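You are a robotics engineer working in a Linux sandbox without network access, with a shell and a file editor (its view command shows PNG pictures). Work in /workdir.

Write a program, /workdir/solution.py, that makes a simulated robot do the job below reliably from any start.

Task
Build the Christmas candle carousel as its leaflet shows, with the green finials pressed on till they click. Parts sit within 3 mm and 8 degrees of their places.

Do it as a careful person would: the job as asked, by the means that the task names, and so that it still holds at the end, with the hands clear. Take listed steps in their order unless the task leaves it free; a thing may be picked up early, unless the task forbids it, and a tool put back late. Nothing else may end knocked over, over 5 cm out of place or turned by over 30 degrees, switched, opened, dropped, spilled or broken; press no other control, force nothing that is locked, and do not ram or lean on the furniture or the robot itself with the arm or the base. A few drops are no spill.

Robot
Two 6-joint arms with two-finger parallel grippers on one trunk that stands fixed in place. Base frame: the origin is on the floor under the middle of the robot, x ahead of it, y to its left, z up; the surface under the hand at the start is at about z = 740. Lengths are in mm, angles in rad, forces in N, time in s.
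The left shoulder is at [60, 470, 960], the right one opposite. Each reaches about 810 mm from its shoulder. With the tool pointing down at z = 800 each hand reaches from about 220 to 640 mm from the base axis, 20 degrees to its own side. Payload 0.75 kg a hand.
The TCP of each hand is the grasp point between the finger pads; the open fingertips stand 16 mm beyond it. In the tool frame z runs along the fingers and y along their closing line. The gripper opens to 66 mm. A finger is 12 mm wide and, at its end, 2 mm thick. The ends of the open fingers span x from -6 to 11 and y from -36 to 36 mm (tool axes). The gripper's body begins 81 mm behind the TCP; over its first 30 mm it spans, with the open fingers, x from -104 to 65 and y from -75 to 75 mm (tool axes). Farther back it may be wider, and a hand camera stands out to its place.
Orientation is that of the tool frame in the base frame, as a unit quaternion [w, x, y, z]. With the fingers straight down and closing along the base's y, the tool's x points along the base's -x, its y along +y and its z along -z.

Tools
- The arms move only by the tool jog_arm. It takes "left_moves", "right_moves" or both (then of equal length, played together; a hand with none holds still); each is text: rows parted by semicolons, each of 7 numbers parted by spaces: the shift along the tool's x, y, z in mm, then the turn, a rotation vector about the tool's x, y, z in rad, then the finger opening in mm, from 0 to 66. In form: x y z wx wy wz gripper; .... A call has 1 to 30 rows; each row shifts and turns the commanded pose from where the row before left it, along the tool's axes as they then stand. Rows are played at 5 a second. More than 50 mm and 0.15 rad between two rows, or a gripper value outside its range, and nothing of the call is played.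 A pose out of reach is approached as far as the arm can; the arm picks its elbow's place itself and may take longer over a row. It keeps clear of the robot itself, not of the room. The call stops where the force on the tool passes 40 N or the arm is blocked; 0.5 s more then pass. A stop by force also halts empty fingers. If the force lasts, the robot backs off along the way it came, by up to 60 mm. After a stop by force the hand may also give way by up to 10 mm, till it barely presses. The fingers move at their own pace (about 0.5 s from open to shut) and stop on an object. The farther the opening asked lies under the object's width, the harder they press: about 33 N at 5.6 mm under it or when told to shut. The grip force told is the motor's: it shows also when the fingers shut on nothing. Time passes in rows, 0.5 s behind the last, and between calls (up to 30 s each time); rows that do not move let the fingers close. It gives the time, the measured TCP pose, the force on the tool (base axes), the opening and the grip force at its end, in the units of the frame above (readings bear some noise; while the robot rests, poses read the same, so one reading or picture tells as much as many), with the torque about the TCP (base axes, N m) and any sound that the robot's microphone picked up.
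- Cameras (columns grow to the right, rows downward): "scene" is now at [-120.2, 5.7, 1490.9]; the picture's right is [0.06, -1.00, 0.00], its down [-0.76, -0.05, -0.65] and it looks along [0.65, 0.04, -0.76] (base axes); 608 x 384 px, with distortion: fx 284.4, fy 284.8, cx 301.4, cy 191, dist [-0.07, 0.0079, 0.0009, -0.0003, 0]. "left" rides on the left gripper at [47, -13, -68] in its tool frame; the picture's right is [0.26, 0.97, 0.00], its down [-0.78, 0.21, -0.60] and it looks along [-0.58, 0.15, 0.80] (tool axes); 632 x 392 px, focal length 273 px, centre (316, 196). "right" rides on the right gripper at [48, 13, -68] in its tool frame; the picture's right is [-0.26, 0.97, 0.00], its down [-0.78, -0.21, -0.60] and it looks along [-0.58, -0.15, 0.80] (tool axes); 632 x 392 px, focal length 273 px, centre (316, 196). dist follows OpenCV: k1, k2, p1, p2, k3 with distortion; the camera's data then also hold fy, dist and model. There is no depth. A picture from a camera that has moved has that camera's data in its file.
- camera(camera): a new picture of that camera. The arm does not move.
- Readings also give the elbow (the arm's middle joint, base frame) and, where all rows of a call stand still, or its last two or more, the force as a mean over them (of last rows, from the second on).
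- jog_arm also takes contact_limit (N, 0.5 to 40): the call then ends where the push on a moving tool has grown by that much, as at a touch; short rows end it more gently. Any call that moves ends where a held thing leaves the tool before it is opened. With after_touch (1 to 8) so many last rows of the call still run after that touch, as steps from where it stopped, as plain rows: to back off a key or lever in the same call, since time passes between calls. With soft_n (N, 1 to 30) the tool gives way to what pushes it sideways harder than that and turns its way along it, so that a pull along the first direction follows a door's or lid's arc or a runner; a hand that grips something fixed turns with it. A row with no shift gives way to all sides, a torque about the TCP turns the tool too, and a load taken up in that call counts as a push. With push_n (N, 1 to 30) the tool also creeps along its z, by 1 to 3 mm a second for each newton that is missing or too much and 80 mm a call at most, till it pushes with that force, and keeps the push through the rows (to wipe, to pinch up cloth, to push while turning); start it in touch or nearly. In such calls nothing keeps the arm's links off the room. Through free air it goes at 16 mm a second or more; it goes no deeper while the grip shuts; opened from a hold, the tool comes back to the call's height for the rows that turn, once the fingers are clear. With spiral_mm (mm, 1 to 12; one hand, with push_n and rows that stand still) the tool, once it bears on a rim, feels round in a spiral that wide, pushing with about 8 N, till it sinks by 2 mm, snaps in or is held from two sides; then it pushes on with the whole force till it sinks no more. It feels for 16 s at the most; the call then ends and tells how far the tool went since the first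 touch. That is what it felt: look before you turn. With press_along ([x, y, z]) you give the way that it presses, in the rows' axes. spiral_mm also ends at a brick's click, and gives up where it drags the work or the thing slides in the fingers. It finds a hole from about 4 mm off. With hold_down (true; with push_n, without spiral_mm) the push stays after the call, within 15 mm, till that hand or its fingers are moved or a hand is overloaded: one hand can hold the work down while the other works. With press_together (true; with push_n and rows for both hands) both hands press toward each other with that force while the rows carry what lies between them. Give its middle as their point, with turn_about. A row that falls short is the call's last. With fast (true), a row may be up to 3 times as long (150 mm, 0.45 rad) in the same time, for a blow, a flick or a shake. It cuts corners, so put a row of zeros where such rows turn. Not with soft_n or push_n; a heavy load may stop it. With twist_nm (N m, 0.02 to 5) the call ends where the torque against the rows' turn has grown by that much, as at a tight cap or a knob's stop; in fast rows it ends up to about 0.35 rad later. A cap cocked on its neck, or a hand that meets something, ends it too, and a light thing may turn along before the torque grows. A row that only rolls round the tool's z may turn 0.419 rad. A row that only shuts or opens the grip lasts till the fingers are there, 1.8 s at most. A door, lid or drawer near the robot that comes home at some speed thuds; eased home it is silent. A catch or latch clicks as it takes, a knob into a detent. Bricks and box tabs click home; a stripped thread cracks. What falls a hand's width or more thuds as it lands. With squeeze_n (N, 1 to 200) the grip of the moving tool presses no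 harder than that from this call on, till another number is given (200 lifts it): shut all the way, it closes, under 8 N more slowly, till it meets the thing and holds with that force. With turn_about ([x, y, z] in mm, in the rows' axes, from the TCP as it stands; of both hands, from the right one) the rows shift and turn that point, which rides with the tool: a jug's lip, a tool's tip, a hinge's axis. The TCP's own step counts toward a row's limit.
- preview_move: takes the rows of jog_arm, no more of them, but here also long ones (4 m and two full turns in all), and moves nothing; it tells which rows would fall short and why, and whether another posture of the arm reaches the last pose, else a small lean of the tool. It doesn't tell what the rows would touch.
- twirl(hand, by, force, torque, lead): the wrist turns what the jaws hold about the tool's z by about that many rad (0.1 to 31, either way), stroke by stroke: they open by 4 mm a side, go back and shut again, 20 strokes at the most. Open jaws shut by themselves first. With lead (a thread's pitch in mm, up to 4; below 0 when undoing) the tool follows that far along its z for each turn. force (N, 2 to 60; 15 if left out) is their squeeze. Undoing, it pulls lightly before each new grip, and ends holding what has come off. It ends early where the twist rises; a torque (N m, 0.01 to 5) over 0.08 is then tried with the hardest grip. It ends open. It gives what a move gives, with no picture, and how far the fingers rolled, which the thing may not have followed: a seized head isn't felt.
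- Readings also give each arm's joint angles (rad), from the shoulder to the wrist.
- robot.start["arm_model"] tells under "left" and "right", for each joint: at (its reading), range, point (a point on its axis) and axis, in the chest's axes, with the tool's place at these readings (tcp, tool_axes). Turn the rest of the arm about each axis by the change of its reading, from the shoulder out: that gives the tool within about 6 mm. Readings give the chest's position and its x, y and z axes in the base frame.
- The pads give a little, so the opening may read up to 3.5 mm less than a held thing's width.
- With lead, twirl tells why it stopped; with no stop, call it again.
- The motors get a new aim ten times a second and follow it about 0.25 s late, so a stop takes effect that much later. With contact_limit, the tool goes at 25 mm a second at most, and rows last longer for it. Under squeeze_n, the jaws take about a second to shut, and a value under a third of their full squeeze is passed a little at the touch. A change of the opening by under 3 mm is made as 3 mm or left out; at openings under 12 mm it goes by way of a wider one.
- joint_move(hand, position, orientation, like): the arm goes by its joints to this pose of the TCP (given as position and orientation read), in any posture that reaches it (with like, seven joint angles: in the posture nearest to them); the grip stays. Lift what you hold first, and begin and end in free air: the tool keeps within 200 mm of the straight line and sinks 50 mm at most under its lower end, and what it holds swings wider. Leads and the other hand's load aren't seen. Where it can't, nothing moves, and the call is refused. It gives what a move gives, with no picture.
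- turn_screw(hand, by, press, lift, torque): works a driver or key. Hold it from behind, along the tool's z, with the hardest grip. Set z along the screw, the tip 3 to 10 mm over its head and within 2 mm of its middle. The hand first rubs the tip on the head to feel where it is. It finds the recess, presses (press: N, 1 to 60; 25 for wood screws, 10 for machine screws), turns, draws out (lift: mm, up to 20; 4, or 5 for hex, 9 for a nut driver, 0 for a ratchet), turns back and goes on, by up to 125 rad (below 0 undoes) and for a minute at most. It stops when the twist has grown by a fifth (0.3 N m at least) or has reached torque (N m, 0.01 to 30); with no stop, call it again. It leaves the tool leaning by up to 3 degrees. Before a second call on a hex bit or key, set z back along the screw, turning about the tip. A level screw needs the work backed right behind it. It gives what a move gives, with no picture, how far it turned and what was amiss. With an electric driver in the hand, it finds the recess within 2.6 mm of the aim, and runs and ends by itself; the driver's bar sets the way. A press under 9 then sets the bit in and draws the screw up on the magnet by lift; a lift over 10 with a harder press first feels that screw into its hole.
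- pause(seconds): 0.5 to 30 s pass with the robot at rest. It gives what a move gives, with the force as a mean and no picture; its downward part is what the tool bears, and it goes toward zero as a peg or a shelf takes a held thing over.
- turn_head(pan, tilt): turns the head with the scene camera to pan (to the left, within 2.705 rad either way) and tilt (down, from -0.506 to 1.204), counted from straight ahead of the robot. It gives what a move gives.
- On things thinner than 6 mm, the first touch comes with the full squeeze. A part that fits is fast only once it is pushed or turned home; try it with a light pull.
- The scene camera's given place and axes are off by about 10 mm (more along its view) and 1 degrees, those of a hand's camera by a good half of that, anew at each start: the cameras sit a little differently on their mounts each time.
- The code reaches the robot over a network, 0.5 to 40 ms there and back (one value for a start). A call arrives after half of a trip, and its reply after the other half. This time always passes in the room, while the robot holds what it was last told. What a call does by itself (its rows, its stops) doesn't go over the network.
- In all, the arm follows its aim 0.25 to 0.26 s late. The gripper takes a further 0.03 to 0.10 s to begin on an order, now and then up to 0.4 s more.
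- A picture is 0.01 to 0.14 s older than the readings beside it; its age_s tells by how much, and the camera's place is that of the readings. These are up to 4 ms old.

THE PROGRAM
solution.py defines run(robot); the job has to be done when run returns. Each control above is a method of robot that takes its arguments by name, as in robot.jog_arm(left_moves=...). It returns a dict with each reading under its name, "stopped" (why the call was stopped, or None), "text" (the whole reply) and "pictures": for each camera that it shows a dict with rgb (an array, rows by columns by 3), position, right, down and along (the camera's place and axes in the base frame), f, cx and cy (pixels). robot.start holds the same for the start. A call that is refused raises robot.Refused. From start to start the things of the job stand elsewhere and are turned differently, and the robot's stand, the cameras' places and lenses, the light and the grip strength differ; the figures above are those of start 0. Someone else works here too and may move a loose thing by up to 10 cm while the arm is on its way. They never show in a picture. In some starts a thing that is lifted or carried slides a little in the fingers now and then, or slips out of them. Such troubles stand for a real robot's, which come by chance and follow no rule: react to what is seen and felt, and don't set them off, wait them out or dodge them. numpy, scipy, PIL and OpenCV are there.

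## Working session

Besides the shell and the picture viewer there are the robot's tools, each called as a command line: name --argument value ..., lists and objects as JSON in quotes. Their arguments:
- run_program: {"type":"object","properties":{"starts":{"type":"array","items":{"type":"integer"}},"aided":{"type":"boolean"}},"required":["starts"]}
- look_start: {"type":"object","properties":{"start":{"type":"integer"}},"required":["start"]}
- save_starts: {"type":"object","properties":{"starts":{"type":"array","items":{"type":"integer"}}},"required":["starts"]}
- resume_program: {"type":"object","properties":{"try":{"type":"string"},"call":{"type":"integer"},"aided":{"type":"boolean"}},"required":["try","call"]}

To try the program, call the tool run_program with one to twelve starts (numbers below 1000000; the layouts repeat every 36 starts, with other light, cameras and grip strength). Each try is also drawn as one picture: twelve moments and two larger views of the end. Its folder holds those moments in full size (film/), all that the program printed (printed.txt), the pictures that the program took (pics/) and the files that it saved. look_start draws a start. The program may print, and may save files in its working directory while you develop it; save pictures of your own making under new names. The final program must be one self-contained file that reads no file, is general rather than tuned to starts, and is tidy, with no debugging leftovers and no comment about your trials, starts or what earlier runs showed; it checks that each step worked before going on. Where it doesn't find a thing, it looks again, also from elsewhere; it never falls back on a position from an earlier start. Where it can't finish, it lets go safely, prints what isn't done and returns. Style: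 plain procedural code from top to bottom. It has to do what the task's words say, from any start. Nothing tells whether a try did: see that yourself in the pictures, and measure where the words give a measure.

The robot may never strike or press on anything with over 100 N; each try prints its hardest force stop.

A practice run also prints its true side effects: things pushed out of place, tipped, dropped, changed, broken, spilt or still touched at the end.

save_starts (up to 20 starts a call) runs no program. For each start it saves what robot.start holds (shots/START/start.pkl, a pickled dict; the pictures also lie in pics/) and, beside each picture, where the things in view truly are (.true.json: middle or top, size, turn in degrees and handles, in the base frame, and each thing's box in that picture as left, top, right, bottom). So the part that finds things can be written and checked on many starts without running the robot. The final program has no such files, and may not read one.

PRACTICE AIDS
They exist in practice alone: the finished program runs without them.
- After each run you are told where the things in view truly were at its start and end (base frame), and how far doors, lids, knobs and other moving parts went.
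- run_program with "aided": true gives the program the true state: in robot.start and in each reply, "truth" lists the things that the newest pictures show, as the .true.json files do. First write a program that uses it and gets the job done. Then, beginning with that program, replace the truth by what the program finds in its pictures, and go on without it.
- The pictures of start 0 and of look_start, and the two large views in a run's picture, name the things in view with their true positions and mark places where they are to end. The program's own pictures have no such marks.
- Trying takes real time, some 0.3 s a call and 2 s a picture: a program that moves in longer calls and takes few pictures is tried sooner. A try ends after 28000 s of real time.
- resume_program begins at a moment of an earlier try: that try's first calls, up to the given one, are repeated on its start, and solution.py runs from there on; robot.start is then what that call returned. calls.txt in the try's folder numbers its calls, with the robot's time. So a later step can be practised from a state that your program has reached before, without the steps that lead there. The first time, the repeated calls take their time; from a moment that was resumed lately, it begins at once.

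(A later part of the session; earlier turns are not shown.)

```bash
cd /workdir && cat src/g_look.py src/h_find.py
```

```text
# ---------------------------------------------------------------- looking

def table_tint(view):
    """The camera's colour cast, from the grey table."""
    pixels = project(view, apply(inverse(world(view)), grid(range(260, 660, 10), range(-420, 420, 10), [TABLE_TOP])))
    colours = lookup(view['smooth'], pixels[in_sight(view, pixels)][None])[0]
    colours = colours[colours[:, 1] > 0.5 * np.percentile(colours[:, 1], 90)]
    colours = colours / colours.mean(1, keepdims=True)
    return np.median(colours[colours[:, 2] >= np.percentile(colours[:, 2], 92) - 0.06], 0)


def look_from_head(robot):
    picture = robot.camera(camera='scene')['pictures']['scene']
    lens = np.array([[picture['f'], 0, picture['cx']], [0, picture.get('fy', picture['f']), picture['cy']], [0, 0, 1]])
    ideal = lens.copy()
    ideal[1, 1] = picture['f']
    T = shift(picture['position'])
    T[:3, :3] = Rotation.from_matrix(np.c_[picture['right'], picture['down'], picture['along']]).as_matrix()
    rgb = cv2.undistort(picture['rgb'], lens, np.array(picture.get('dist', np.zeros(5))), None, ideal)
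    optics = picture['f'], (picture['cx'] - 0.5, picture['cy'] - 0.5), T
    rgb = rgb / table_tint(make_view(rgb, *optics))
    view = make_view(rgb, *optics)
    dbg_view(view, rgb, None)
    return view


def look(arm, masked=True):
    """A picture of the hand's camera. Its parent is the tool, on which a held thing then hangs too."""
    picture = arm['robot'].camera(camera=arm['name'])['pictures'][arm['name']]
    tool = node(tool_at(arm, arm['q']), finger_shape(arm['width']))
    rgb = picture['rgb'] / arm['tint']
    view = make_view(rgb, picture['f'], (picture['cx'] - 0.5, picture['cy'] - 0.5), arm['mount'], tool)
    if arm['held'] is not None:
        arm['held']['parent'] = tool
    if masked:
        view['free'] &= ~covered_by(view, [tool], 3)
    dbg_view(view, rgb, arm)
    return view


def outlooks(arm, target, ranges, banks=(0,)):
    """Places of the hand's camera that have the target in the free middle of the picture, with joints and ranges."""
    eye = arm['mount'][:3, 3]
    spin, tilt, bank, distance, bent = grid(around(24), np.arange(-0.52, 0.95, 0.17), banks, ranges, (1, -1)).T
    poses = (shift(target) @ rz(spin) @ ry(-tilt) @ rx(bank) @ POINTING_DOWN
             @ shift(-eye - np.outer(distance, unit([0, 0, 55] - eye))))
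    return apply(poses, eye), joints_for(arm, poses, bent), distance


def viewpoint(arm, target, ranges, slope, azimuth=None, others=(), ignored=(), sights=None):
    """Joint readings from which the hand's camera sees the target from one of the ranges, looking down by about this
    slope and, if given, along about one of these azimuths. The others are further things to keep clear of, and the
    ignored ones do not count as hiding the sights."""
    eyes, q, distance = outlooks(arm, target, ranges)
    gaze = unit(target - eyes)
    cost = (strain(arm, q, steering=False) + 4 * (np.arcsin(-gaze[:, 2]) - slope) ** 2
            + np.abs(distance - ranges[0]) / 80 + 0.1 * np.abs(q - arm['q']).sum(1))
    if azimuth is not None:
        cost += 2 * (wrap(heading(gaze)[:, None] - np.ravel(azimuth)) ** 2).min(1)
    few = np.argsort(cost)[:min(400, np.isfinite(cost).sum())]
    if len(few):
        gap = room(arm, q[few], 66, obstacles() + (list(others) or arm_bulk(other_arm(arm))), None, 12)
        cost = cost[few] + np.where(gap < 7, np.inf, 0.15 * (12 - gap))
        for aim in [target] if sights is None else sights:
            line = aim + np.linspace(0.08, 0.9, 32)[:, None, None] * (eyes[few] - aim)
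            cost += 0.5 * (6 - distances(line, obstacles(*ignored) + list(others), 6).min(0))
        if np.isfinite(cost.min()):
            return q[few[cost.argmin()]]
    raise Trouble('the %s hand has no view of the place' % arm['name'])


def look_at(arm, target, ranges, slope, azimuth=None, **more):
    travel(arm, viewpoint(arm, target, ranges, slope, azimuth, **more))
    grip(arm, 66)
    return look(arm)


def view_of(target, ranges, slope, **more):
    """A view of the target from the hand that gets there more easily."""
    near, far = sorted(ARMS, key=lambda arm: length(arm['shoulder'] - target))
    try:
        park(far)
        return look_at(near, target, ranges, slope, **more)
    except Trouble:
        park(near)
        return look_at(far, target, ranges, slope, **more)
# ---------------------------------------------------------------- finding things

def describe(count, colour, heart, tilts=(0,), spins=(0,), proof=0.45):
    """A kind of thing: how many there are, its main colour and the height of that colour's middle, the tilts (degrees)
    in which it may rest, the turns about its axis that look different, and how well pictures must bear it out."""
    return dict(count=count, colour=colour, heart=heart, tilts=np.radians(tilts), spins=np.array(spins), proof=proof)


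KINDS = dict(base=describe(1, WOOD, 17, spins=around(8, np.pi / 2)),
             board=describe(1, WOOD, 18, spins=around(30, np.pi)),
             rack=describe(1, WOOD, 18, spins=around(15, np.pi / 2)),
             leaflet=describe(1, PALE, 150, proof=0.4),
             cross=describe(1, RED, 11, spins=around(12, np.pi / 2), proof=0.4),
             rotor=describe(1, RED, 18, spins=around(5, np.pi / 4), proof=0.33),
             platform=describe(1, WOOD, 40, spins=around(8, 2 * np.pi / 3)),
             pillar=describe(4, WOOD, 85, (90,)),
             candle=describe(4, PALE, 35, (0, 90), proof=0.5),
             singer=describe(3, RED, 14, (0, 91.5, 36, 62, 118, 145)),
             finial=describe(4, GREEN, 10, (0, 99, 50, 140)))
TOOL_DOUBT = np.array([0.6, 0.6, 0.6, 0.002, 0.002, 0.002])


def standing_on(kind, T, floor):
    """The pose T, raised or lowered till a thing of this kind touches the floor."""
    radius, height = SHAPES[kind]['cones'][:, 4:6].T
    lowest = -6.5 if kind == 'platform' else (height * T[2, 2] - radius * np.sin(lean(T))).min(initial=0)
    return rise(floor - lowest - T[2, 3]) @ T


def stances(kind):
    """The ways in which a thing of this kind may rest on a floor at height 0."""
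    about = KINDS[kind]
    headings = lambda tilt: around(int(np.sin(tilt) * (8 + SHAPES[kind]['reach'] / 2))) if tilt else about['spins']
    return np.array([standing_on(kind, rz(a) @ ry(tilt), 0) for tilt in about['tilts'] for a in headings(tilt)])


def every(kind):
    return [thing for thing in THINGS if thing['kind'] == kind]


def the(kind):
    return every(kind)[0]


def make_thing(kind, T, parent=None):
    return node(T, SHAPES[kind], parent, kind=kind, seat=None, sure=False)


def heart(thing):
    return apply(world(thing), [0, 0, KINDS[thing['kind']]['heart']])


def loosely(thing, sideways, upward, tilt, spin):
    """A thing with the spread of its pose, given in the room's axes, as fit wants it."""
    axes = np.kron(np.eye(2), world(thing)[:3, :3])
    return thing, axes.T @ np.diag(np.square([sideways, sideways, upward, tilt, tilt, spin])) @ axes


def backdrop():
    return SURROUNDINGS[:1] + THINGS


def skin_of(view, thing, edges, scene):
    """Points on a thing that the view should show, with their colours."""
    T = inverse(world(view)) @ world(thing)
    pixels = project(view, apply(T, edges['local']))
    rays = sight(view, grid(*np.linspace(pixels.min(0), pixels.max(0), 16)[1:-1].T))
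    depth, colour, owner = cast_all(view, scene, rays)
    return apply(inverse(T), rays[owner == 0] * depth[owner == 0, None]), colour[owner == 0]


def likeness(view, thing, scene, shifts):
    """For the thing shifted by each of these: how well its edges and how well its colours agree with the view."""
    scene = [thing] + [other for other in scene if other is not thing]
    edges = edges_of(view, thing, scene, 5.0)
    if len(edges['local']) < 6:
        return np.zeros((2, len(shifts)))
    skin, colours = skin_of(view, thing, edges, scene)
    to_camera = inverse(world(view))
    moved = (shifts @ to_camera[:3, :3].T).astype(np.float32)
    on_edge, on_skin = (project(view, apply(to_camera @ world(thing), points).astype(np.float32)[:, None] + moved)
                        for points in (edges['local'], skin))
    seen = in_sight(view, on_skin)
    agree = (seen & (value_at(view['colours'], on_skin) >> colours[:, None])).sum(0)
    return np.array([edge_scores(view, edges, on_edge), agree / (0.7 * seen.sum(0) + 0.3 * len(skin) + 1)])


def covered_by(view, things, margin):
    """Which pixels of the view these things cover."""
    height, width = view['free'].shape
    rows, columns = np.arange(1, height, 3), np.arange(1, width, 3)
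    owner = cast_all(view, things, sight(view, grid(rows, columns)[:, ::-1]))[2].reshape(len(rows), len(columns))
    covered = cv2.resize((owner >= 0).astype(np.float32), (width, height))
    return cv2.dilate(covered, np.ones((2 * margin + 1,) * 2)) > 0.5


def on_level(view, pixels, height):
    """Where the rays of these pixels meet a level plane."""
    camera = world(view)
    rays = sight(view, pixels) @ camera[:3, :3].T
    return camera[:3, 3] + rays * (height - camera[2, 3]) / np.minimum(rays[:, 2:], -1e-3)


def flat_things():
    return every('base') + every('rack') + every('board')


def floor_under(points):
    """Height of the table, board or base under the points."""
    return TABLE_TOP + BOARD * (distances(points * [1, 1, 0] + [0, 0, TABLE_TOP + 14], flat_things()) < 1)


def guesses(view, kind, middle=(470, 60), reach=(280, 640)):
    """The poses, with their scores, in which the view is most like showing one more thing of this kind."""
    about, poses = KINDS[kind], stances(kind)
    hearts = apply(poses, [0, 0, about['heart']])
    view = dict(view, free=view['free'] & ~covered_by(view, resting(*flat_things()), 1))
    mask = (view['colours'] >> about['colour']) & view['free']
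    mask = cv2.morphologyEx(cv2.morphologyEx(mask, cv2.MORPH_OPEN, np.ones((3, 3))), cv2.MORPH_CLOSE, np.ones((13, 13)))
    pixels = np.argwhere(mask[::2, ::2])[:, ::-1] * 2
    tile = pixels // 60 @ [1, 100]
    found = []
    for floor in (TABLE_TOP, TABLE_TOP + BOARD):
        places = on_level(view, pixels, floor + np.median(hearts[:, 2]))
        inside = (np.abs(places[:, :2] - middle) < reach).all(1)
        for number in np.unique(tile[inside & (floor_under(places) == floor)]):
            for stance, to_heart in zip(poses, hearts):
                feet = on_level(view, pixels[inside & (tile == number)], floor + to_heart[2]) - to_heart
                thing = make_thing(kind, shift(feet.mean(0)) @ stance)
                edges, colours = likeness(view, thing, SURROUNDINGS[:1] + flat_things(), feet - feet.mean(0))
                score = edges * colours ** 2
                found.append((score.max(), shift(feet[score.argmax()]) @ stance))
    return sorted(found, key=lambda guess: -guess[0])[:60]


def seek(view, thing, sideways, upward=0, spins=(0,)):
    """The pose near a thing's own at which the view is most like showing it."""
    T = world(thing)
    step = max(2 * length(T[:3, 3] - world(view)[:3, 3]) / view['f'], sideways / 14)
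    across = np.arange(-sideways, sideways + step / 2, step)
    shifts = grid(across, across, np.linspace(-upward, upward, 2 * int(upward / step / 2) + 1))
    best, best_score = T, 0
    for spin in spins:
        trial = node(shift(T[:3, 3]) @ rz(spin) @ shift(-T[:3, 3]) @ T, thing['shape'])
        edges, colours = likeness(view, trial, [other for other in backdrop() if other is not thing], shifts)
        score = edges * colours ** 2 * (1 - 0.1 * (length(shifts) / sideways) ** 2)
        if score.max() > best_score:
            best, best_score = shift(shifts[score.argmax()]) @ trial['T'], score.max()
    return best


def support(views, thing):
    """How well, from 0 to 1, the views bear out that the thing is where it is thought to be."""
    scene = [thing] + [other for other in backdrop() if other is not thing]
    total, weights = 0.0, 0.2
    for view in views:
        edges = edges_of(view, thing, scene)
        if len(edges['local']):
            pixels = project(view, apply(inverse(world(view)) @ world(thing), edges['local']))
            offset, distinct = find_edges(view, edges, pixels, 3)
            hits = np.average(np.minimum(1.5 * distinct, 1) * np.clip(2 - np.abs(offset), 0, 1),
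                              weights=np.where(edges['crease'], 0.2, 1))
            weight = min(len(pixels) / 60, 2)
            total += weight * hits * min(1.15 * likeness(view, thing, scene, np.zeros((1, 3)))[1, 0], 1)
            weights += weight
    return total / weights


def best_views(views, thing, count):
    scene = [thing] + [other for other in backdrop() if other is not thing]
    return sorted(views, key=lambda view: -len(edges_of(view, thing, scene, 5.0)['local']))[:count]


def refine(views, thing):
    """Fits a resting thing to the views that show it best, and returns how well they bear it out."""
    tilt = 0.003 if thing['kind'] not in HANDLING else 0.02 if lean(world(thing)) < 0.2 else 0.15
    views = best_views(views, thing, 5)
    fit(views[:4], [thing], [loosely(thing, 6, 1 + 15 * tilt, tilt, 0.3)], backdrop(), (6, 4, 3, 2))
    return support(views, thing)


def track(views, thing, reach, spins=(0,)):
    """Looks for a known thing within reach of its place; tells whether it is there, and then notes its pose."""
    start = thing['T']
    trials = [(KINDS[thing['kind']]['proof'] - 0.05, start)]
    for view in best_views(views, thing, 2):
        hang(thing, thing['parent'], seek(view, thing, reach, 0, spins))
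        trials.append((refine(views, thing), thing['T']))
        thing['T'] = start
    thing['T'] = max(trials, key=lambda trial: trial[0])[1]
    dbg('track', thing['kind'], [round(t[0], 2) for t in trials[1:]], heart(thing), 'by', thing['T'][:3, 3] - start[:3, 3])
    return thing['T'] is not start


def missing(kind):
    return KINDS[kind]['count'] - len(every(kind))


def candidates(view, views, kind, **where):
    """Things of a kind that this view may show, the one that all the views bear out best first."""
    found = []
    for score, T in guesses(view, kind, **where):
        thing = make_thing(kind, T)
        if score > 0.17 and len(found) < 20 and sum(length(heart(thing) - heart(other)) < 20 for _, other in found) < 7:
            refine([view], thing)
            found.append((refine(views, thing), thing))
    return sorted(found, key=lambda entry: -entry[0])


def spot(view, views, kind):
    """Adds the missing things of a kind that this view shows."""
    taken = []
    for score, thing in candidates(view, views, kind):
        ray = unit(apply(inverse(world(view)), [heart(thing)]))
        if missing(kind) and distances(heart(thing), resting()) > 2 and cast_all(view, taken, ray)[2] < 0:
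            dbg(score > 0.3 and ('spot', kind, heart(thing).round(), np.degrees(lean(thing['T'])).round(), score))
            if score > KINDS[kind]['proof']:
                taken.append(thing)
                THINGS.append(thing)


def stock_rack(views):
    """Adds the pillars and candles in the rack's holes, whichever way round the rack lies."""
    stocks = [[make_thing(kind, rz(a) @ shift([x, y, 6.5]), the('rack'))
               for kind, x in (('pillar', 85.5), ('candle', 31.5)) for y in (-81, -27, 27, 81)] for a in around(4)]
    THINGS.extend(max(stocks, key=lambda stock: sum(support(views, thing) for thing in stock)))


def hunt(kinds, middle, views):
    """Looks the table over, first round the middle, till no thing of these kinds is missing."""
    cells = grid(range(260, 700, 20), range(-440, 660, 20), [0])
    cells[:, 2] = floor_under(cells) + 10
    unseen = 0.01 + np.exp(-(length(cells[:, :2] - middle[:2]) / 150) ** 2)
    nearness = np.exp(-(length(cells[:, None] - cells) / 50) ** 2)
    for number in range(len(views) + 16):
        if not any(map(missing, kinds)):
            return
        if number >= len(views):
            best = np.argmax(nearness @ unseen * np.sqrt(unseen))
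            sights = cells[np.argsort(-nearness[best] * unseen)[:3]]
            unseen *= 1 - 0.4 * nearness[best]
            try:
                views.append(view_of(cells[best], (200, 240, 290, 340), (1.3, 0.9)[number % 2], sights=sights))
            except Trouble:
                continue
        view = views[min(number, len(views) - 1)]
        for kind in filter(missing, kinds):
            spot(view, views, kind)
        points = apply(inverse(world(view)), cells)
        shown = in_sight(view, project(view, points)) & (cast_all(view, THINGS, unit(points))[0] > length(points))
        unseen *= 1 - shown * np.minimum(0.8, (200 / length(points)) ** 2)
    raise Trouble('not to be found: ' + ', '.join(filter(missing, kinds)))


def find_cloth(views):
    """Adds to the surroundings the space that looks yellow from all sides."""
    cells = grid(range(260, 760, 22), range(-560, 860, 22), TABLE_TOP + np.arange(10, 110, 15))
    seen, yellow = np.zeros((2, len(cells)))
    for view in views:
        mask = np.where(covered_by(view, THINGS, 2), view['colours'] >> YELLOW, view['colours'] >> WOOD) & 1
        mask = cv2.morphologyEx(mask, cv2.MORPH_CLOSE, np.ones((15, 15)))
        pixels = project(view, apply(inverse(world(view)), cells))
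        seen += in_sight(view, pixels)
        yellow += in_sight(view, pixels) & value_at(cv2.morphologyEx(mask, cv2.MORPH_OPEN, np.ones((11, 11))), pixels)
    filled = cells[(yellow >= np.maximum(0.85 * seen, 3)) & (floor_under(cells) == TABLE_TOP)]
    tops = {(x, y): z for x, y, z in filled}
    dbg('cloth', len(tops), len(tops) and (filled.min(0), filled.max(0)))
    if tops:
        SURROUNDINGS.append(node(np.eye(4), make_shape(bulk=[(*xy, 0, 0, 14, TABLE_TOP, z + 5) for xy, z in tops.items()])))


def examine(part):
    """Looks closely at a part from two sides, and hunts for it if it is not there."""
    kind, middle = part['kind'], heart(part)
    views = [view_of(middle, (150, 190, 240, 300), 1.2, ignored=[part])]
    azimuth = heading(middle - world(views[0])[:3, 3]) + np.array([-1.4, 1.4])
    views.append(view_of(middle, (150, 190, 240, 300), 0.7, azimuth=azimuth, ignored=[part]))
    score = refine(views, part) if track(views, part, 15) else 0
    THINGS[:] = [thing for thing in THINGS if thing is not part]
    for view in views if score < 0.62 or kind == 'finial' else []:
        for better, other in candidates(view, views, kind, middle=middle[:2], reach=35)[:1]:
            if better > score:
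                score, part = better, other
    dbg('examine', kind, heart(part), np.degrees(lean(world(part))), score, 'moved', heart(part) - middle)
    dbg_draw('examine', views, [part])
    if score > KINDS[kind]['proof'] - 0.05:
        part['sure'] = True
        THINGS.append(part)
    hunt([kind], middle, views)
```

```bash
cd /workdir && cat src/i_calibrate.py src/j_plan.py src/k_skills.py src/z_main.py
```

```text
# ---------------------------------------------------------------- calibrating the arms

def find_layout(robot):
    """Finds the base and the boards with the head's camera."""
    SURROUNDINGS[:] = [node(shift([560, 0, TABLE_TOP]), slab(400, 900, -40, 0, PALE)),
                       node(shift([0, 0, TABLE_TOP]), slab(175, 560, 0, 160))]
    SURROUNDINGS.extend(node(shift(arm['shoulder']), slab(60, 60, -80, 45)) for arm in ARMS)
    SURROUNDINGS.append(node(shift([560, 0, TABLE_TOP]), slab(130, 600, 0, 180)))
    for arm in ARMS:
        park(arm)
    for pan, tilt in ((0, 0.85), (0.2, 0.75), (-0.2, 0.95)):
        hear(robot.turn_head(pan=pan, tilt=tilt))
        view = look_from_head(robot)
        THINGS.clear()
        for kind in ('board', 'base', 'rack'):
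            unused = dict(view, free=view['free'] & ~covered_by(view, THINGS, 0))
            for score, T in guesses(unused, kind)[:1]:
                if score > 0.2:
                    THINGS.append(make_thing(kind, T))
                    fit([view], THINGS[-1:], [loosely(THINGS[-1], 10, 0.1, 0.001, 0.1)], backdrop(), (3, 3, 2))
        if len(THINGS) == 3:
            return view
    raise Trouble('the base and the boards are not to be seen')


def find_mount(arm):
    """Finds where the camera sits on the hand from how it sees the fingers; tells whether they were clear."""
    view = look(arm, masked=False)
    tool = view['parent']
    shifts = grid(np.arange(-10, 11, 1.5), np.arange(-10, 11, 1.5), np.arange(-26, 27, 2))
    edges, colours = likeness(view, tool, [], -shifts @ world(view)[:3, :3].T)
    view['T'] = view['T'] @ shift(shifts[np.argmax(edges * colours)])
    fit([view], [tool], [(view, [5, 5, 5, 0.006, 0.006, 0.006])], reaches=(8, 6, 4, 3, 2, 2))
    dbg('mount', arm['name'], between(arm['mount'], view['T']) * [1, 1, 1, 1e3, 1e3, 1e3], tool['share'])
    dbg_draw('fingers', [view], [tool])
    if tool['share'] > 0.3:
        arm.update(mount=view['T'], tint=table_tint(view))
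    return tool['share'] > 0.3


def take_fix(arm, view):
    """Notes where the tool stands to the base, as this view shows it."""
    base, tool = the('base'), view['parent']
    T = seek(view, base, 56, 24, (-0.08, 0, 0.08)) if len(arm['fixes']) < 4 else seek(view, base, 20, 8)
    tool['T'] = base['T'] @ inverse(T) @ tool['T']
    for reaches in ((12, 10, 8, 6), (6, 4, 3, 2, 2)):
        spread = fit([view], [base], [(tool, [20, 20, 20, 0.08, 0.08, 0.08])], backdrop(), reaches)
    dbg(base['share'] < 0.65 and ('fix', arm['name'], base['share'], between(tool_at(arm, arm['q']), tool['T'])))
    dbg_draw('fix', [view], [base])
    if base['share'] > 0.55:
        spread = spread + np.diag(np.square([0.25, 0.25, 0.25, 0.001, 0.001, 0.001]))
        arm['fixes'].append((arm['q'], inverse(base['T']) @ tool['T'], inverse(np.linalg.cholesky(spread))))


def solve_fixes():
    """Finds the arms' errors and the place of the base that best explain all fixes; returns the worst misfit."""
    base = the('base')
    start = base['T']
    own_spread = [0.02, 0.012, 0.012, 0.06, 0.04, 0.05, 1.2, 1, 1.5, 0.008, 0.008, 0.001, 3, 3, 3, 0.007, 0.007, 0.001]
    spread = np.r_[own_spread, own_spread, 30, 30, 0.1]

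    def misses(x):
        values = x * spread
        base['T'] = start @ shift([values[36], values[37], 0]) @ rz(values[38])
        found = [x]
        for arm, (offsets, flange, footing) in zip(ARMS, values[:36].reshape(2, 3, 6)):
            arm.update(offsets=offsets, flange=twist(flange),
                       footing=shift(arm['shoulder']) @ twist(footing) @ shift(-arm['shoulder']))
            if arm['fixes']:
                q, seen, weight = map(np.array, zip(*arm['fixes']))
                found.append((weight @ between(base['T'] @ seen, tool_at(arm, q))[..., None]).ravel())
        return np.concatenate(found)

    return np.abs(misses(least_squares(misses, np.zeros(39), loss='soft_l1', f_scale=2.5, max_nfev=25).x)).max()


def calibrate(arm):
    """Looks at the base in postures that differ as much as may be."""
    middle = heart(the('base'))
    poses, q, _ = outlooks(arm, middle, (190, 250, 320, 390), (-0.5, 0, 0.5))
    q = q[(strain(arm, q, steering=False) < 1) & (np.abs(q[:, 3]) < 1.7) & (np.abs(q[:, 5]) < 2.3)]
    q = q[room(arm, q, 66, obstacles(), None, 14) > 11]
    taken, mounted = [], False
    goal = viewpoint(arm, middle, (250, 300, 350), 0.9, heading(middle - arm['shoulder']))
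    while len(arm['fixes']) < 12 and len(taken) < 17:
        taken.append(goal)
        if route(arm, goal):
            travel(arm, goal)
            grip(arm, 66)
            mounted = mounted or find_mount(arm)
            if mounted:
                take_fix(arm, look(arm))
                solve_fixes()
        novelty = length((q[:, None] - taken) * [2, 2, 1.5, 1, 1, 0.7]).min(1)
        goal = q[np.argmin(np.abs(novelty - 1.2 * (len(arm['fixes']) + 0.3)))]
    misfit = solve_fixes()
    dbg('offsets', arm['name'], len(taken), misfit, arm['offsets'] * 1e3, the('base')['T'][:3, 3])
    if len(arm['fixes']) < 9 or misfit > 6:
        raise Trouble('the %s arm could not be calibrated' % arm['name'])


def survey(robot):
    """Calibrates the arms and finds all things."""
    ARMS[:] = [make_arm(robot, 'left', 1), make_arm(robot, 'right', -1)]
    hear(robot.pause(seconds=0.5))
    head = find_layout(robot)
    base, rack, board = the('base'), the('rack'), the('board')
    middle = shift(base['T'][:3, 3])
    back_wall = node(middle @ shift([150, 0, 0]) @ ry(0.4) @ shift([100, 0, 0]), slab(100, 900, 0, 400))
    unseen = [node(middle @ shift([0, 450, 0]), slab(320, 340, 0, 140)),
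              node(middle @ shift([0, -450, 0]), slab(320, 330, 0, 180))]
    SURROUNDINGS[-1:] = [node(shift(board['T'][:3, 3] + [300, -425, 0]), slab(300, 200, 0, 600)), back_wall] + unseen
    for arm in ARMS:
        calibrate(arm)
        park(arm)
    for item in (head, rack, board):
        item['T'] = shift(base['T'][:3, 3]) @ inverse(middle) @ item['T']
    right = [look_at(ARMS[1], heart(board) + [x, y, 0], (250, 290, 330), slope, azimuth)
             for x, y, slope, azimuth in ((0, 0, 0.85, 0), (-30, 0, 1.4, 0.5), (40, 0, 0.9, 1.3))]
    park(ARMS[1])
    left = [look_at(ARMS[0], heart(rack) + [x, y, 0], (240, 280, 320), slope, azimuth)
            for x, y, slope, azimuth in ((0, 0, 0.8, 0), (-80, 0, 1.4, 0), (70, -70, 1.4, 0), (110, 0, 0.9, -1.4),
                                         (60, 170, 1.5, 0), (90, 190, 0.7, 0), (90, 230, 0.9, 1.2))]
    dbg_save('surveyed')
    if not (track(left, rack, 45, (-0.04, 0, 0.04)) and track(right, board, 45, (-0.04, 0, 0.04))):
        raise Trouble('the boards are not to be seen from the hands')
    fit([head], flat_things(), [(head, [20, 20, 20, 0.03, 0.03, 0.03])], backdrop(), (8, 6, 4, 3, 2))
    THINGS.append(make_thing('leaflet', shift(base['T'][:3, 3] + [185, -40, 0]) @ ry(0.56)))
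    del SURROUNDINGS[-2:]
    if track([head], the('leaflet'), 140, np.arange(-0.16, 0.17, 0.04)):
        SURROUNDINGS.pop()
    stock_rack(left)
    fit(left, [rack] + every('pillar') + every('candle'), [loosely(rack, 3, 0.5, 0.002, 0.03)], backdrop(), (4, 3, 2))
    for part in every('pillar') + every('candle'):
        part['sure'] = refine(left, part) > 0.5
        dbg('stock', part['kind'], part['T'][:3, 3], support(best_views(left, part, 5), part))
    find_cloth(left + [head])
    hunt(('platform', 'cross', 'rotor'), heart(board), right)
    hunt(('singer', 'finial'), heart(rack), left)
# ---------------------------------------------------------------- choosing grasps and ways

def handling(gates, period, sides, ends=None):
    """How a kind of part is handled. The gates are the heights over its seat at which it meets a hole or pin, and
    it fits again after a turn by the period. It is taken by its sides at (height, half width, how far the TCP stays
    short of its axis, least, best and most degrees between fingers and axis, cost) or else by its ends."""
    grasps = [(rise(height) @ ry(-np.radians(tilt)), short, 2 * radius, cost + abs(tilt - best) / 120)
              for height, radius, short, least, best, most, cost in sides for tilt in np.arange(least, most + 1, 7.5)]
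    if ends:
        grasps += [(rise(ends / 2) @ rx(a), 12, ends, 2.0) for a in (-np.pi / 2, np.pi / 2)]
    places, short, widths, costs = map(np.array, zip(*grasps))
    return dict(gates=gates, period=period, widths=widths, costs=costs,
                grasps=places @ POINTING_DOWN @ shift([-PAD_X, 0, 0]) @ rise(-short))


ANY_TURN, TURNS, BACK_OFF, STAGE_COST = 1e-6, 48, 45.0, 1.5
HANDLING = dict(
    platform=handling([12.1], 2 * np.pi / 3, [(62, 6.85, 6, 30, 35, 70, 0), (40, 6.85, 6, 37.5, 45, 60, 0.1)]),
    singer=handling([9.4], ANY_TURN, [(18, 8.9, 6, -60, 25, 75, 0), (18, 8.9, 10.5, -120, 25, 150, 0.3),
                                      (8, 9.2, 10.5, 60, 90, 180, 0.8), (46, 5.6, 11, -90, 25, 120, 1.2)], 50),
    pillar=handling([11], ANY_TURN, [(88, 8.4, 5, -60, 20, 90, 0), (78, 8.3, 11, 45, 60, 120, 0.8)]),
    cross=handling([56.4, 17.5], np.pi / 2, [(16.5, 12.5, 10, -45, 0, 45, 0)]),
    finial=handling([10], ANY_TURN, [(7.5, 8.3, 10, -60, 0, 75, 0), (8, 8.3, 12, -120, 0, 180, 0.3)], 24),
    candle=handling([12.5], ANY_TURN, [(55, 7, 8, -60, 20, 90, 0), (45, 7, 12, 45, 60, 120, 0.8)]),
    rotor=handling([15], np.pi / 4, [(26, 8.9, 10, -45, 0, 45, 0)]),
    cup=handling([], 2 * np.pi, [(8, 10.2, 12, -30, 0, 30, 0)]))


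def facing(T, like, period):
    """The pose T, turned about its axis by so many periods that it is most like the other."""
    D = inverse(T) @ like
    a = np.arctan2(D[1, 0] - D[0, 1], D[0, 0] + D[1, 1])
    return T @ rz(a - wrap(a, period))


def seats(kind):
    """Where the parts of a kind belong."""
    base, platform = the('base'), the('platform')
    if kind == 'platform':
        leftward = heading(apply(inverse(world(base)), ARMS[0]['shoulder']))
        return [node(rise(37) @ rz(leftward - wrap(leftward, np.pi / 6)), None, base)]
    if kind == 'cross':
        return [node(rise(131.6) @ rz(np.pi / 4), None, base)]
    if kind == 'finial':
        return [node(rise(119), None, pillar) for pillar in sorted(every('pillar'), key=lambda one: one['seat'])]
    parent, places, height = dict(singer=(platform, PEGS, 0), pillar=(base, SOCKETS, 20.1), candle=(base, CUPS, 19),
                                  rotor=(platform, [(0, 0)], 136))[kind]
    return [node(shift([x, y, height]), None, parent) for x, y in places]


def free_seats(kind):
    """Numbers of the empty seats, the farthest from the rack's side first."""
    every_seat = seats(kind)
    numbers = set(range(len(every_seat))) - {part['seat'] for part in every(kind)}
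    return sorted(numbers, key=lambda number: -length(world(every_seat[number])[:3, 3] - ARMS[0]['shoulder']))


def headroom(place):
    """How far above a place a part is clear of it."""
    return max(place.get('gates', []) + [12]) + 16


def holds(part, place, ignored=()):
    """All ways to hold a part at a place: costs and openings by arm, bend of the wrist, turn and grasp."""
    about, T = HANDLING[part['kind']], world(place)
    if about['period'] == ANY_TURN and lean(T) > 0.2:
        T = T @ rz(heading(T[2]))
    turned_round = T @ rz(around(TURNS))
    at = turned_round[:, None] @ about['grasps']
    path = np.array([at, at @ rise(-0.3 * BACK_OFF), at @ rise(-BACK_OFF),
                     rise(0.4 * headroom(place)) @ at, rise(headroom(place)) @ at])
    things = obstacles(part, *ignored)
    costs, openings = np.full((2, 2, 2) + at.shape[:2], np.inf)
    for a, b in np.ndindex(2, 2):
        q = joints_for(ARMS[a], path, 1 - 2 * b)
        cost = strain(ARMS[a], q).max(0) + about['costs']
        turn, grasp = np.nonzero((cost < 6) & (np.abs(q - q[0]).max((0, 3)) < 0.7) & (at[..., 2, 2] < -0.05))
        for gap in (2.5, 4.5, 8) if len(turn) else ():
            width = about['widths'][grasp] + 2 * gap
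            clear = room(ARMS[a], q[0, turn, grasp], width, things)
            few = clear > 0.6
            clear[few] = np.minimum(clear[few], room(ARMS[a], q[1:, turn[few], grasp[few]], width[few], things).min(0))
            total = np.where(clear > 0.6, cost[turn, grasp] + 2.5 / np.maximum(clear, 0.6) + 2 / gap - 0.5, np.inf)
            better = total < costs[a, b, turn, grasp]
            costs[a, b, turn[better], grasp[better]] = total[better]
            openings[a, b, turn[better], grasp[better]] = width[better]
    steps = max(round(about['period'] / (2 * np.pi) * TURNS), 1)
    alike = costs.reshape(2, -1, steps, len(about['grasps']))
    return dict(part=part, place=place, poses=turned_round, openings=openings, alike=alike, least=alike.min(1))


def carry_between(start, end):
    """The best way to take a part from one place to another: the arm, and a hold for each end."""
    a, step, grasp = np.unravel_index((start['least'] + end['least']).argmin(), start['least'].shape)
    about, chosen = HANDLING[start['part']['kind']], []
    for table in (start, end):
        b, turn = divmod(table['alike'][a, :, step, grasp].argmin() * table['least'].shape[1] + step, TURNS)
        chosen.append(dict(place=table['place'], pose=table['poses'][turn], grasp=about['grasps'][grasp], bent=1 - 2 * b,
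                           width=about['widths'][grasp], opening=table['openings'][a, b, turn, grasp]))
        dbg('hold', start['part']['kind'], ARMS[a]['name'], 'at', chosen[-1]['pose'][:3, 3].round(), 'lean %.0f' % np.degrees(lean(chosen[-1]['pose'])), 'grasp', grasp, 'alpha %.0f' % np.degrees(np.arctan2(about['grasps'][grasp][0, 2], -about['grasps'][grasp][2, 2])), 'bent', 1 - 2 * b, 'open', chosen[-1]['opening'], 'cost', table['least'][a, step, grasp])
    return ARMS[a], *chosen


def stages(part):
    """Places where a part can be put down for a new grasp or for the other hand."""
    kind = part['kind']
    if kind in ('pillar', 'candle'):
        return [dict(seats(kind)[number], gates=HANDLING[kind]['gates']) for number in free_seats(kind)]
    corners = np.concatenate([apply(world(the(flat)), SHAPES[flat]['lines'][:, :3]) for flat in ('rack', 'board')])
    edges = ConvexHull(corners[:, :2]).equations
    places = grid(range(280, 600, 12), range(-300, 520, 12), [0])
    places = places[(places[:, :2] @ edges[:, :2].T + edges[:, 2]).max(1) < -15]
    places[:, 2] = floor_under(places)
    even = (floor_under(places[:, None] + np.c_[ring(32, 12), np.zeros(12)]) == places[:, 2:]).all(1)
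    places = places[even & (distances(places, every('base')) > 40)]
    free = distances(places + [0, 0, 10], resting(part, *flat_things()) + SURROUNDINGS[1:], 110)
    merit = np.where(free > 45, free - 0.12 * length(places - heart(the('base'))), -np.inf)
    lying = [rz(a) @ ry(KINDS[kind]['tilts'][1]) for a in around(4)] if kind in ('singer', 'finial') else []
    found = []
    while np.isfinite(merit.max(initial=-np.inf)) and len(found) < 6 * (1 + len(lying)):
        best = places[merit.argmax()]
        merit[length(places - best) < 85] = -np.inf
        found += [node(standing_on(kind, shift(best) @ stance, best[2]), gates=[]) for stance in [np.eye(4)] + lying]
    return found


def plan(parts, seat):
    """The next carry on the best way of one of the parts to the seat, or None if there is no way."""
    link = lambda starts, ends: np.array([[(a['least'] + b['least']).min() for b in ends] for a in starts])
    starts, ends, rest = [holds(part, part) for part in parts], [holds(parts[0], seat)], np.zeros(1)
    if link(starts, ends).min() > 2 * STAGE_COST:
        easiest = min(starts, key=lambda start: start['least'].min())['part']
        taken = np.array([world(part)[:3, 3] for part in parts])
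        ends += [holds(make_thing(easiest['kind'], None), place) for place in stages(easiest)
                 if length(taken - world(place)[:3, 3]).min() > 45]
        onward, rest = link(ends, ends) + STAGE_COST, np.r_[0, np.full(len(ends) - 1, np.inf)]
        for _ in range(3):
            rest = np.minimum(rest, (onward + rest).min(1))
    total = link(starts, ends) + rest
    first, second = np.unravel_index(total.argmin(), total.shape)
    dbg('plan', parts[0]['kind'], 'total', total.min(1), 'direct', total[:, 0], 'pick', np.array([s['least'].min() for s in starts]), 'seat', ends[0]['least'].min((1, 2)))
    return carry_between(starts[first], ends[second]) if np.isfinite(total.min()) else None
# ---------------------------------------------------------------- taking and setting parts

def tool_for(hold, T):
    return T @ hold['grasp']


def approach(arm, hold):
    """Brings the open fingers round the part, checking on the way that it is where it was seen."""
    part, views = hold['place'], []
    period = HANDLING[part['kind']]['period']
    watched = the('base') if part['kind'] == 'cup' else part
    park(other_arm(arm))
    grip(arm, hold['opening'])
    travel(arm, joints_for(arm, hold['pose'] @ hold['grasp'] @ rise(-BACK_OFF), hold['bent']))
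    for short in (20, 0):
        jog(arm, np.zeros((1, 6)))
        views.append(look(arm))
        fit(views, [watched], [loosely(watched, 1.2, 0.8, 0.02, 0.02)], backdrop(), (8, 5, 3, 2))
        pose = facing(world(part), hold['pose'], period)
        dbg('approach', part['kind'], support(views[-1:], watched), between(hold['pose'], pose))
        dbg_draw('approach', views[-1:], [watched])
        if support(views[-1:], watched) < 0.3 or length((pose - hold['pose'])[:3, 3]) > 4:
            watched['sure'] = False
            back_off(arm, BACK_OFF * (not short) / 2)
            raise Trouble('the %s is not where it was' % part['kind'])
        glide(arm, pose @ hold['grasp'] @ rise(-short), 5.0)
        settle(arm, pose @ hold['grasp'] @ rise(-short), sideways=0.8)
    hang(part, part['parent'], pose)
    if length((tool_at(arm, arm['q']) - pose @ hold['grasp'])[:3, 3]) > 3.5:
        back_off(arm)
        raise Trouble('the fingers did not get round the %s' % part['kind'])


def back_off(arm, by=BACK_OFF):
    glide(arm, tool_at(arm, arm['q']) @ rise(-by))


def check_grip(arm, hold):
    if abs(arm['width'] - hold['width'] + 1.5) > 4:
        raise Trouble('the %s is not in the fingers' % arm['held']['kind'])


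def pick(arm, hold):
    part = hold['place']
    approach(arm, hold)
    grip(arm, 0)
    hang(part, node(tool_at(arm, arm['q'])), world(part))
    arm['held'], part['sure'], part['seat'] = part, False, None
    dbg('gripped', arm['width'], hold['width'], between(inverse(hold['grasp']), part['T']))
    check_grip(arm, hold)
    glide(arm, rise(headroom(part)) @ tool_at(arm, arm['q']), 5.0)
    check_grip(arm, hold)


def post_watcher(arm, hold):
    """Sends the other hand to watch the place from the side; tells whether there was room for it."""
    at, place = hold['pose'] @ hold['grasp'], hold['place']
    stops = joints_for(arm, np.array([at, at @ rise(-BACK_OFF), rise(headroom(place) + 20) @ at]), hold['bent'])
    others = [bulk for q in stops for bulk in arm_bulk(arm, q)]
    middle = apply(hold['pose'], arm['held']['shape']['middle'])
    nearest = 110 + arm['held']['shape']['reach']
    sideways = heading(middle - (at @ arm['mount'])[:3, 3]) + np.array([-1.57, 1.57])
    try:
        travel(other_arm(arm), viewpoint(other_arm(arm), middle, nearest + np.array([0, 35, 70, 110, 160]), 0.5, sideways,
                                         others, [place['parent']], apply(hold['pose'], [(0, 0, 12), (0, 0, 30)])))
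    except Trouble:
        return False
    grip(other_arm(arm), 66)
    return True


def carousel():
    return [thing for thing in THINGS if among(the('base'), lineage(thing))]


def measure(arms, part, place):
    """Fits the part and the place where it is to go to new pictures from these arms, the working one first."""
    views = [look(arm) for arm in arms]
    tools = [view['parent'] for view in views]
    free = [(tool, TOOL_DOUBT) for tool in tools] + [loosely(the('base'), 2, 0.1, 0.001, 0.02)]
    free += [loosely(thing, 0.6, 0.4, 0.006, 0.1) for thing in carousel()
             if thing is not part and thing['kind'] in ('platform', 'pillar', 'cross')]
    if arms[0]['held'] is part:
        grip_point = part['T'][:3, :3].T @ np.cross(np.eye(3), part['T'][:3, 3] - [PAD_X, 0, 8]).T
        axes = np.block([[part['T'][:3, :3].T, grip_point], [np.zeros((3, 3)), part['T'][:3, :3].T]])
        free.append((part, axes @ np.diag(np.square([2, 1, 2, 0.03, 0.08, 0.03])) @ axes.T))
    else:
        free.append(loosely(part, 2, 2, 0.04, 0.1))
    before = part['T']
    fit(views, [part, tools[0]] + [thing for thing in carousel() if thing is not part], free, backdrop(), (9, 6, 4, 3, 2))
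    arms[0]['trim'] = tools[0]['T'] @ inverse(tool_at(arms[0], arms[0]['q'])) @ arms[0]['trim']
    dbg('measure', part['kind'], part['share'], 'base', the('base')['share'], 'shift', between(before, part['T']), 'off', between(facing(world(place), world(part), HANDLING[part['kind']]['period']), world(part)), 'F', arms[0]['force'])
    dbg_draw('measure', views, [part] + carousel())
    return views


def set_down(arm, hold):
    """Carries the held part to its place and feeds it in; tells whether it was seen to rest there after."""
    part, place = arm['held'], hold['place']
    period, gates = HANDLING[part['kind']]['period'], place['gates']
    travel(arm, joints_for(arm, rise(headroom(place)) @ hold['pose'] @ hold['grasp'], hold['bent']))
    check_grip(arm, hold)
    arms = [arm] + [other_arm(arm)] * post_watcher(arm, hold)
    for attempt in range(10):
        check_grip(arm, hold)
        measure(arms, part, place)
        goal = facing(world(place), world(part), period)
        off = (world(part) - goal)[:3, 3]
        above = lambda height: rise(height) @ goal @ inverse(part['T'])
        ahead = [gate for gate in gates if off[2] > gate - 2]
        if off[2] > max(ahead + [0]) + 9 and (ahead or not gates):
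            glide(arm, above(max(ahead + [0]) + 4), 4.0)
        elif ahead:
            if off[2] < ahead[0] + 1.5:
                glide(arm, rise(ahead[0] + 3 - off[2]) @ tool_at(arm, arm['q']), 3.0)
            glide(arm, above(ahead[0] + 2.2), 3.0)
            settle(arm, above(ahead[0] + 2.2), part['T'][:3, 3])
            glide(arm, above(ahead[0] - 4.5), 2.0)
            settle(arm, above(ahead[0] - 4.5), part['T'][:3, 3], 0.6, np.inf)
        else:
            glide(arm, above(-0.5), 2.5)
            dbg('down', (tool_at(arm, arm['q']) @ part['T'] - goal)[:3, 3], arm['force'])
            break
    else:
        raise Trouble('the %s does not go in' % part['kind'])
    if part['kind'] == 'finial' and gates:
        press(arm, part)
    let_go(arm, hold['opening'], place['parent'], goal)
    views = measure(arms, part, place)
    off = between(facing(world(place), world(part), period), world(part))
    part['sure'] = support(views, part) > 0.3 and length(off[:3]) < 2.7 and length(off[3:5]) < 0.12
    dbg('RESULT', part['kind'], part['sure'], support(views, part), off)
    return part['sure']


def let_go(arm, opening, parent, T):
    hang(arm['held'], parent, T)
    arm['held'] = None
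    grip(arm, opening)
    back_off(arm)


def press(arm, part):
    for push in (8, 16, 24):
        reply = jog(arm, np.zeros((8, 6)), push_n=push, press_along=(-tool_at(arm, arm['q'])[2, :3]).tolist())
        dbg('press', push, (tool_at(arm, arm['q']) @ part['T'])[:3, 3], arm['force'], reply['text'][-400:])
        if 'click' in reply['text']:
            break
# ---------------------------------------------------------------- the job

def turn_base():
    """Turns the base a little and draws it nearer by its front cup, or the hand could not get at the far cup."""
    base = the('base')
    turn = np.clip(wrap(np.radians(24) - heading(base['T'][:3, 0]), np.pi / 2), -0.43, 0.43)
    moves = np.array([(-way * np.cos(a), way * np.sin(a), 0) for way, a in grid((0, 20, 38), np.arange(-0.9, 1, 0.15))])
    passed = base['T'][:3, 3] + [0, 0, 9] + np.multiply.outer((0.3, 0.6, 1), moves)
    gaps = distances(passed, resting(base)).min(0) - 104.6
    goal = shift(moves[np.argmin(moves[:, 0] - 8 * np.minimum(gaps, 6) - 0.2 * gaps)]) @ base['T'] @ rz(turn)
    cups = [node(shift([x, y, 18.3]), None, base, kind='cup') for x, y in CUPS]
    table = holds(*[min(cups, key=lambda cup: world(cup)[0, 3])] * 2)
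    arm, hold, _ = carry_between(table, table)
    approach(arm, hold)
    grip(arm, 0)
    dbg('cup', arm['width'])
    glide(arm, goal @ inverse(base['T']) @ tool_at(arm, arm['q']), 4.0)
    grip(arm, hold['opening'])
    back_off(arm)
    base['T'] = goal
    track([view_of(heart(base), (220, 260, 300), slope) for slope in (1.3, 0.8)], base, 45, np.arange(-0.45, 0.1, 0.05))
    dbg('base turned', between(goal, base['T']))


def assemble(kind):
    """Puts all parts of a kind on their seats."""
    for attempt in range(4 + 3 * KINDS[kind]['count']):
        if not free_seats(kind):
            return
        dbg_save('%s%d' % (kind, attempt))
        for part in every(kind):
            if not part['sure']:
                examine(part)
        number = free_seats(kind)[0]
        seat = dict(seats(kind)[number], gates=HANDLING[kind]['gates'])
        carry = plan([part for part in every(kind) if part['seat'] is None], seat)
        if carry is None:
            raise Trouble('there is no way to set a %s' % kind)
        arm, take, put = carry
        pick(arm, take)
        if set_down(arm, put) and put['place'] is seat:
            take['place']['seat'] = number
    raise Trouble('a %s could not be set' % kind)


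def run(robot):
    survey(robot)
    dbg_save('found')
    turn_base()
    for kind in ('platform', 'singer', 'pillar', 'cross', 'finial', 'candle', 'rotor'):
        assemble(kind)
    for arm in ARMS:
        park(arm)
```

```bash
cd /workdir && cat build.py dev/hooks.py dev/ed.py dev/common.py dev/show.py dev/t_plan.py; ls runs | tail -20; ls runs/015_start0
```

```text
import glob,sys,re,ast
def source(dev,extra=None):
    s='\n\n'.join(open(f).read() for f in sorted(glob.glob('/workdir/src/*.py')))
    if dev: return s+'\n\n'+open('/workdir/dev/hooks.py').read()+('\n'+open(extra).read() if extra else '')+'\nrun=dbg_wrap(run)\n'
    drop=set()
    for n in ast.walk(ast.parse(s)):
        if isinstance(n,ast.Expr) and isinstance(n.value,ast.Call) and getattr(n.value.func,'id','').startswith('dbg'):
            drop|=set(range(n.lineno,n.end_lineno+1))
    return ''.join(l for i,l in enumerate(s.splitlines(True),1) if i not in drop).replace(' as refusal:',':')
if __name__=='__main__':
    dev=sys.argv[1]=='dev'
    s=source(dev,sys.argv[2] if len(sys.argv)>2 else None);compile(s,'s','exec')
    open('/workdir/solution.py','w').write(s);print(len(s.splitlines()),'lines')
import pickle,traceback,time,os
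np.set_printoptions(precision=2,suppress=True,linewidth=220)
DBG=dict(log=[],views=[],draws=[],calls=0,t=0,states=[],moves=[])
def dbg(*a):
    if not a or a[0] is None or a[0] is False or a[0] is np.False_: return
    if len(a)==1 and isinstance(a[0],tuple): a=a[0]
    DBG['log'].append('[c%d v%d] '%(DBG['calls'],len(DBG['views'])-1)+' '.join('%.2f'%x if isinstance(x,(float,np.floating)) else str(x) for x in a))
def dbg_view(view,rgb,arm):
    view['id']=len(DBG['views'])
    DBG['views'].append(dict(jpg=cv2.imencode('.jpg',np.clip(rgb+.5,0,255).astype(np.uint8),[cv2.IMWRITE_JPEG_QUALITY,98,cv2.IMWRITE_JPEG_SAMPLING_FACTOR,cv2.IMWRITE_JPEG_SAMPLING_FACTOR_444])[1],f=view['f'],centre=view['centre'],T=world(view),arm=arm and arm['name'],q=arm and arm['q'],width=arm and arm['width'],mount=arm and arm['mount'],command=arm and arm['command'],call=DBG['calls']))
def dbg_draw(tag,views,things):
    DBG['draws'].append(dict(tag=tag,views=[(v['id'],world(v)) for v in views],things=[(t.get('kind'),world(t)) for t in things],scene=[(t['kind'],world(t)) for t in THINGS if not any(t is o for o in things)]))
def dbg_state():
    return pickle.dumps(([{k:v for k,v in a.items() if k!='robot'} for a in ARMS],THINGS,SURROUNDINGS))
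def dbg_save(tag):
    DBG['states'].append((tag,DBG['calls'],dbg_state()));dbg('SAVE',tag)
class DbgRobot:
    def __init__(s,r): s.r=r;s.start=r.start;s.Refused=r.Refused
    def __getattr__(s,n):
        def f(**k):
            DBG['calls']+=1
            r=getattr(s.r,n)(**k)
            if 'time' in r: DBG['t']=r['time']
            DBG['moves'].append((n,k,{a:b for a,b in r.items() if a!='pictures'}))
            return r
        return f
def dbg_wrap(run):
    def f(robot):
        t0=time.time()
        try: run(DbgRobot(robot))
        except Exception: dbg(traceback.format_exc());print(traceback.format_exc()[-600:])
        dbg('END calls',DBG['calls'],'robot s',DBG['t'],'real',time.time()-t0,'cpu',time.process_time());print(DBG['log'][-1])
        dbg_save('end')
        open('log.txt','w').write('\n'.join(DBG['log'])+'\n');pickle.dump(DBG,open('log.pkl','wb'))
    return f
import re,glob
def path(f): return glob.glob('/workdir/src/%s_*.py'%f)[0] if len(f)==1 else f
def sub(f,a,b,n=1):
    f=path(f);s=open(f).read();assert a in s,(f,a);open(f,'w').write(s.replace(a,b,n))
def redef(f,name,new=''):
    f=path(f);s=open(f).read();i=re.search(r'^def %s\('%name,s,re.M).start();j=re.search(r'\n\n\n(?=\S)|\Z',s[i:]).end()+i
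    open(f,'w').write((s[:i]+(new.strip('\n')+'\n\n\n' if new else '')+s[j:]).rstrip('\n')+'\n')
def add(f,new):
    f=path(f);s=open(f).read();open(f,'w').write(s.rstrip('\n')+'\n\n\n'+new.strip('\n')+'\n')
import sys,pickle,glob,os,time,json
sys.path.insert(0,'/workdir/tmp');sys.path.insert(0,'/workdir')
def dbg(*a): pass
dbg_view=dbg_draw=dbg_save=dbg
for f in sorted(glob.glob('/workdir/src/*.py')): exec(compile(open(f).read(),f,'exec'))
np.set_printoptions(precision=2,suppress=True,linewidth=200)
from showlog import mosaic
exec(open('/workdir/dev/draw.py').read())
def truth(s):
    seen={}
    for f in glob.glob(f'/workdir/shots/{s%36}/pics/*.true.json'):
        for t in json.load(open(f))['things']: seen[t['name'],tuple(t['centre'])]=t
    return list(seen.values())
def rundir(r):
    if '_' not in str(r): return sorted(glob.glob(f'/workdir/runs/*_start{r}'))[-1]
    a,b=r.split('_');return glob.glob(f'/workdir/runs/{int(a):03d}_*start{b}')[0]
def load(r):
    global D
    D=pickle.load(open(rundir(r)+'/log.pkl','rb'));return D
def restore(k=-1):
    if isinstance(k,str): k=[i for i,s in enumerate(D['states']) if s[0].startswith(k)][-1]
    a,t,s=pickle.loads(D['states'][k][2]);ARMS[:]=a;THINGS[:]=t;SURROUNDINGS[:]=s
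    for t in THINGS: t['shape']=SHAPES[t['kind']]
def getview(i,T=None):
    d=D['views'][i];rgb=cv2.imdecode(d['jpg'],1)
    if d['arm'] is None: v=make_view(rgb,d['f'],d['centre'],d['T'] if T is None else T)
    else:
        if isinstance(T,str): T=tool_at(ARMS[d['arm']=='right'],d['q'])@d['mount']
        tool=node((d['T'] if T is None else T)@inverse(d['mount']),finger_shape(d['width']))
        v=make_view(rgb,d['f'],d['centre'],d['mount'],tool);v['free']&=~covered_by(v,[tool],3)
    v['rgb']=rgb;v['id']=i;return v
# show.py run scale cols view ids...   (scale>5: crop round the first thing; suffix r = raw)
from common import *
D=load(sys.argv[1]);sc=float(sys.argv[2]);ims=[];labels=[]
for a in sys.argv[4:]:
    i=int(a.rstrip('r'));dr=[d for d in D['draws'] if any(k==i for k,_ in d['views'])]
    if dr:
        d=dr[-1];v=getview(i,dict(d['views'])[i])
        if d['tag']=='fingers': v['free'][:]=True
        mk=lambda L:[node(T,SHAPES[k] if k else v['parent']['shape']) for k,T in L]
        th=mk(d['things']);box=None;s=sc
        if sc>5:
            c=apply(inverse(world(v))@th[0]['T'],th[0]['shape']['middle']);r=(th[0]['shape']['reach']+15)*v['f']/max(c[2],50);c=project(v,c);s=sc/(2*r);box=(c[0]-r,c[1]-r,2*r+1e-6,2*r+1e-6)
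        ims.append(draw(v,[] if a[-1]=='r' else th,mk(d['scene']),s,box));labels.append(f"{i} {d['tag']}")
    else:
        v=getview(i);ims.append(draw(v,[],[],sc) if sc<5 else draw(v,[],[],sc/392,(120,0,392.001,392.001)));labels.append(str(i))
ims=[cv2.resize(m,ims[0].shape[1::-1]) for m in ims]
mosaic(ims,int(sys.argv[3]),'/workdir/tmp/a.png',labels)
from common import *
import common
L=[]
common.dbg=lambda *a:L.append(a)
def world_of(s):
    a,t,su=pickle.load(open(f'/workdir/tmp/world{s}.pkl','rb'));ARMS[:]=a;THINGS[:]=t;SURROUNDINGS[:]=su
    for t in THINGS: t['shape']=SHAPES[t['kind']]
    if 'footing' not in a[0]:
        for x in a: x.update(footing=np.eye(4),trim=np.eye(4))
        del SURROUNDINGS[5:]
def play(s,verbose):
    world_of(s);t0=time.time();out=[]
    for kind in HANDLING:
        out.append(kind[:2].upper());n=0
        while free_seats(kind):
            num=free_seats(kind)[0];seat=seats(kind)[num];parts=[p for p in every(kind) if p['seat'] is None];L.clear();n+=1
            if not parts: break
            r=plan(parts,seat) if n<16 else None
            if verbose:
                for a in L: print(*['%.2f'%x if isinstance(x,float) else x for x in a])
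            if r is None:
                p=parts[0];out.append('FAIL(%d,%d|%d pick %.1f seat %s)'%(*heart(p)[:2],np.degrees(lean(world(p))),L[-1][7][0],L[-1][9]) if L else 'LOOP');hang(p,seat['parent'],world(seat));p['seat']=num;continue
            arm,a,b=r;p=a['place'];hang(p,b['place']['parent'],b['pose'])
            if b['place'] is seat: p['seat']=num
            out.append('%s%s:%.1f+%.1f%s'%(arm['name'][0],L[-1][8][6:],L[-2][-1],L[-1][-1],'' if b['place'] is seat else '>'))
    print(s,heart(the('base'))[:2].round(),' '.join(out),'%.0fs'%(time.time()-t0))
if __name__=='__main__':
    for s in sys.argv[1:]: play(s.rstrip('v'),s[-1]=='v')
008_start0
009_start0
010_start1
011_start14
011_start17
011_start2
011_start20
011_start23
011_start30
011_start33
011_start34
012_start0
012_start3
013_start14
013_start2
013_start33
014_start14
014_start2
014_start33
015_start0
calls.txt
film
film.png
log.pkl
log.txt
pics
printed.txt
solution.py
```

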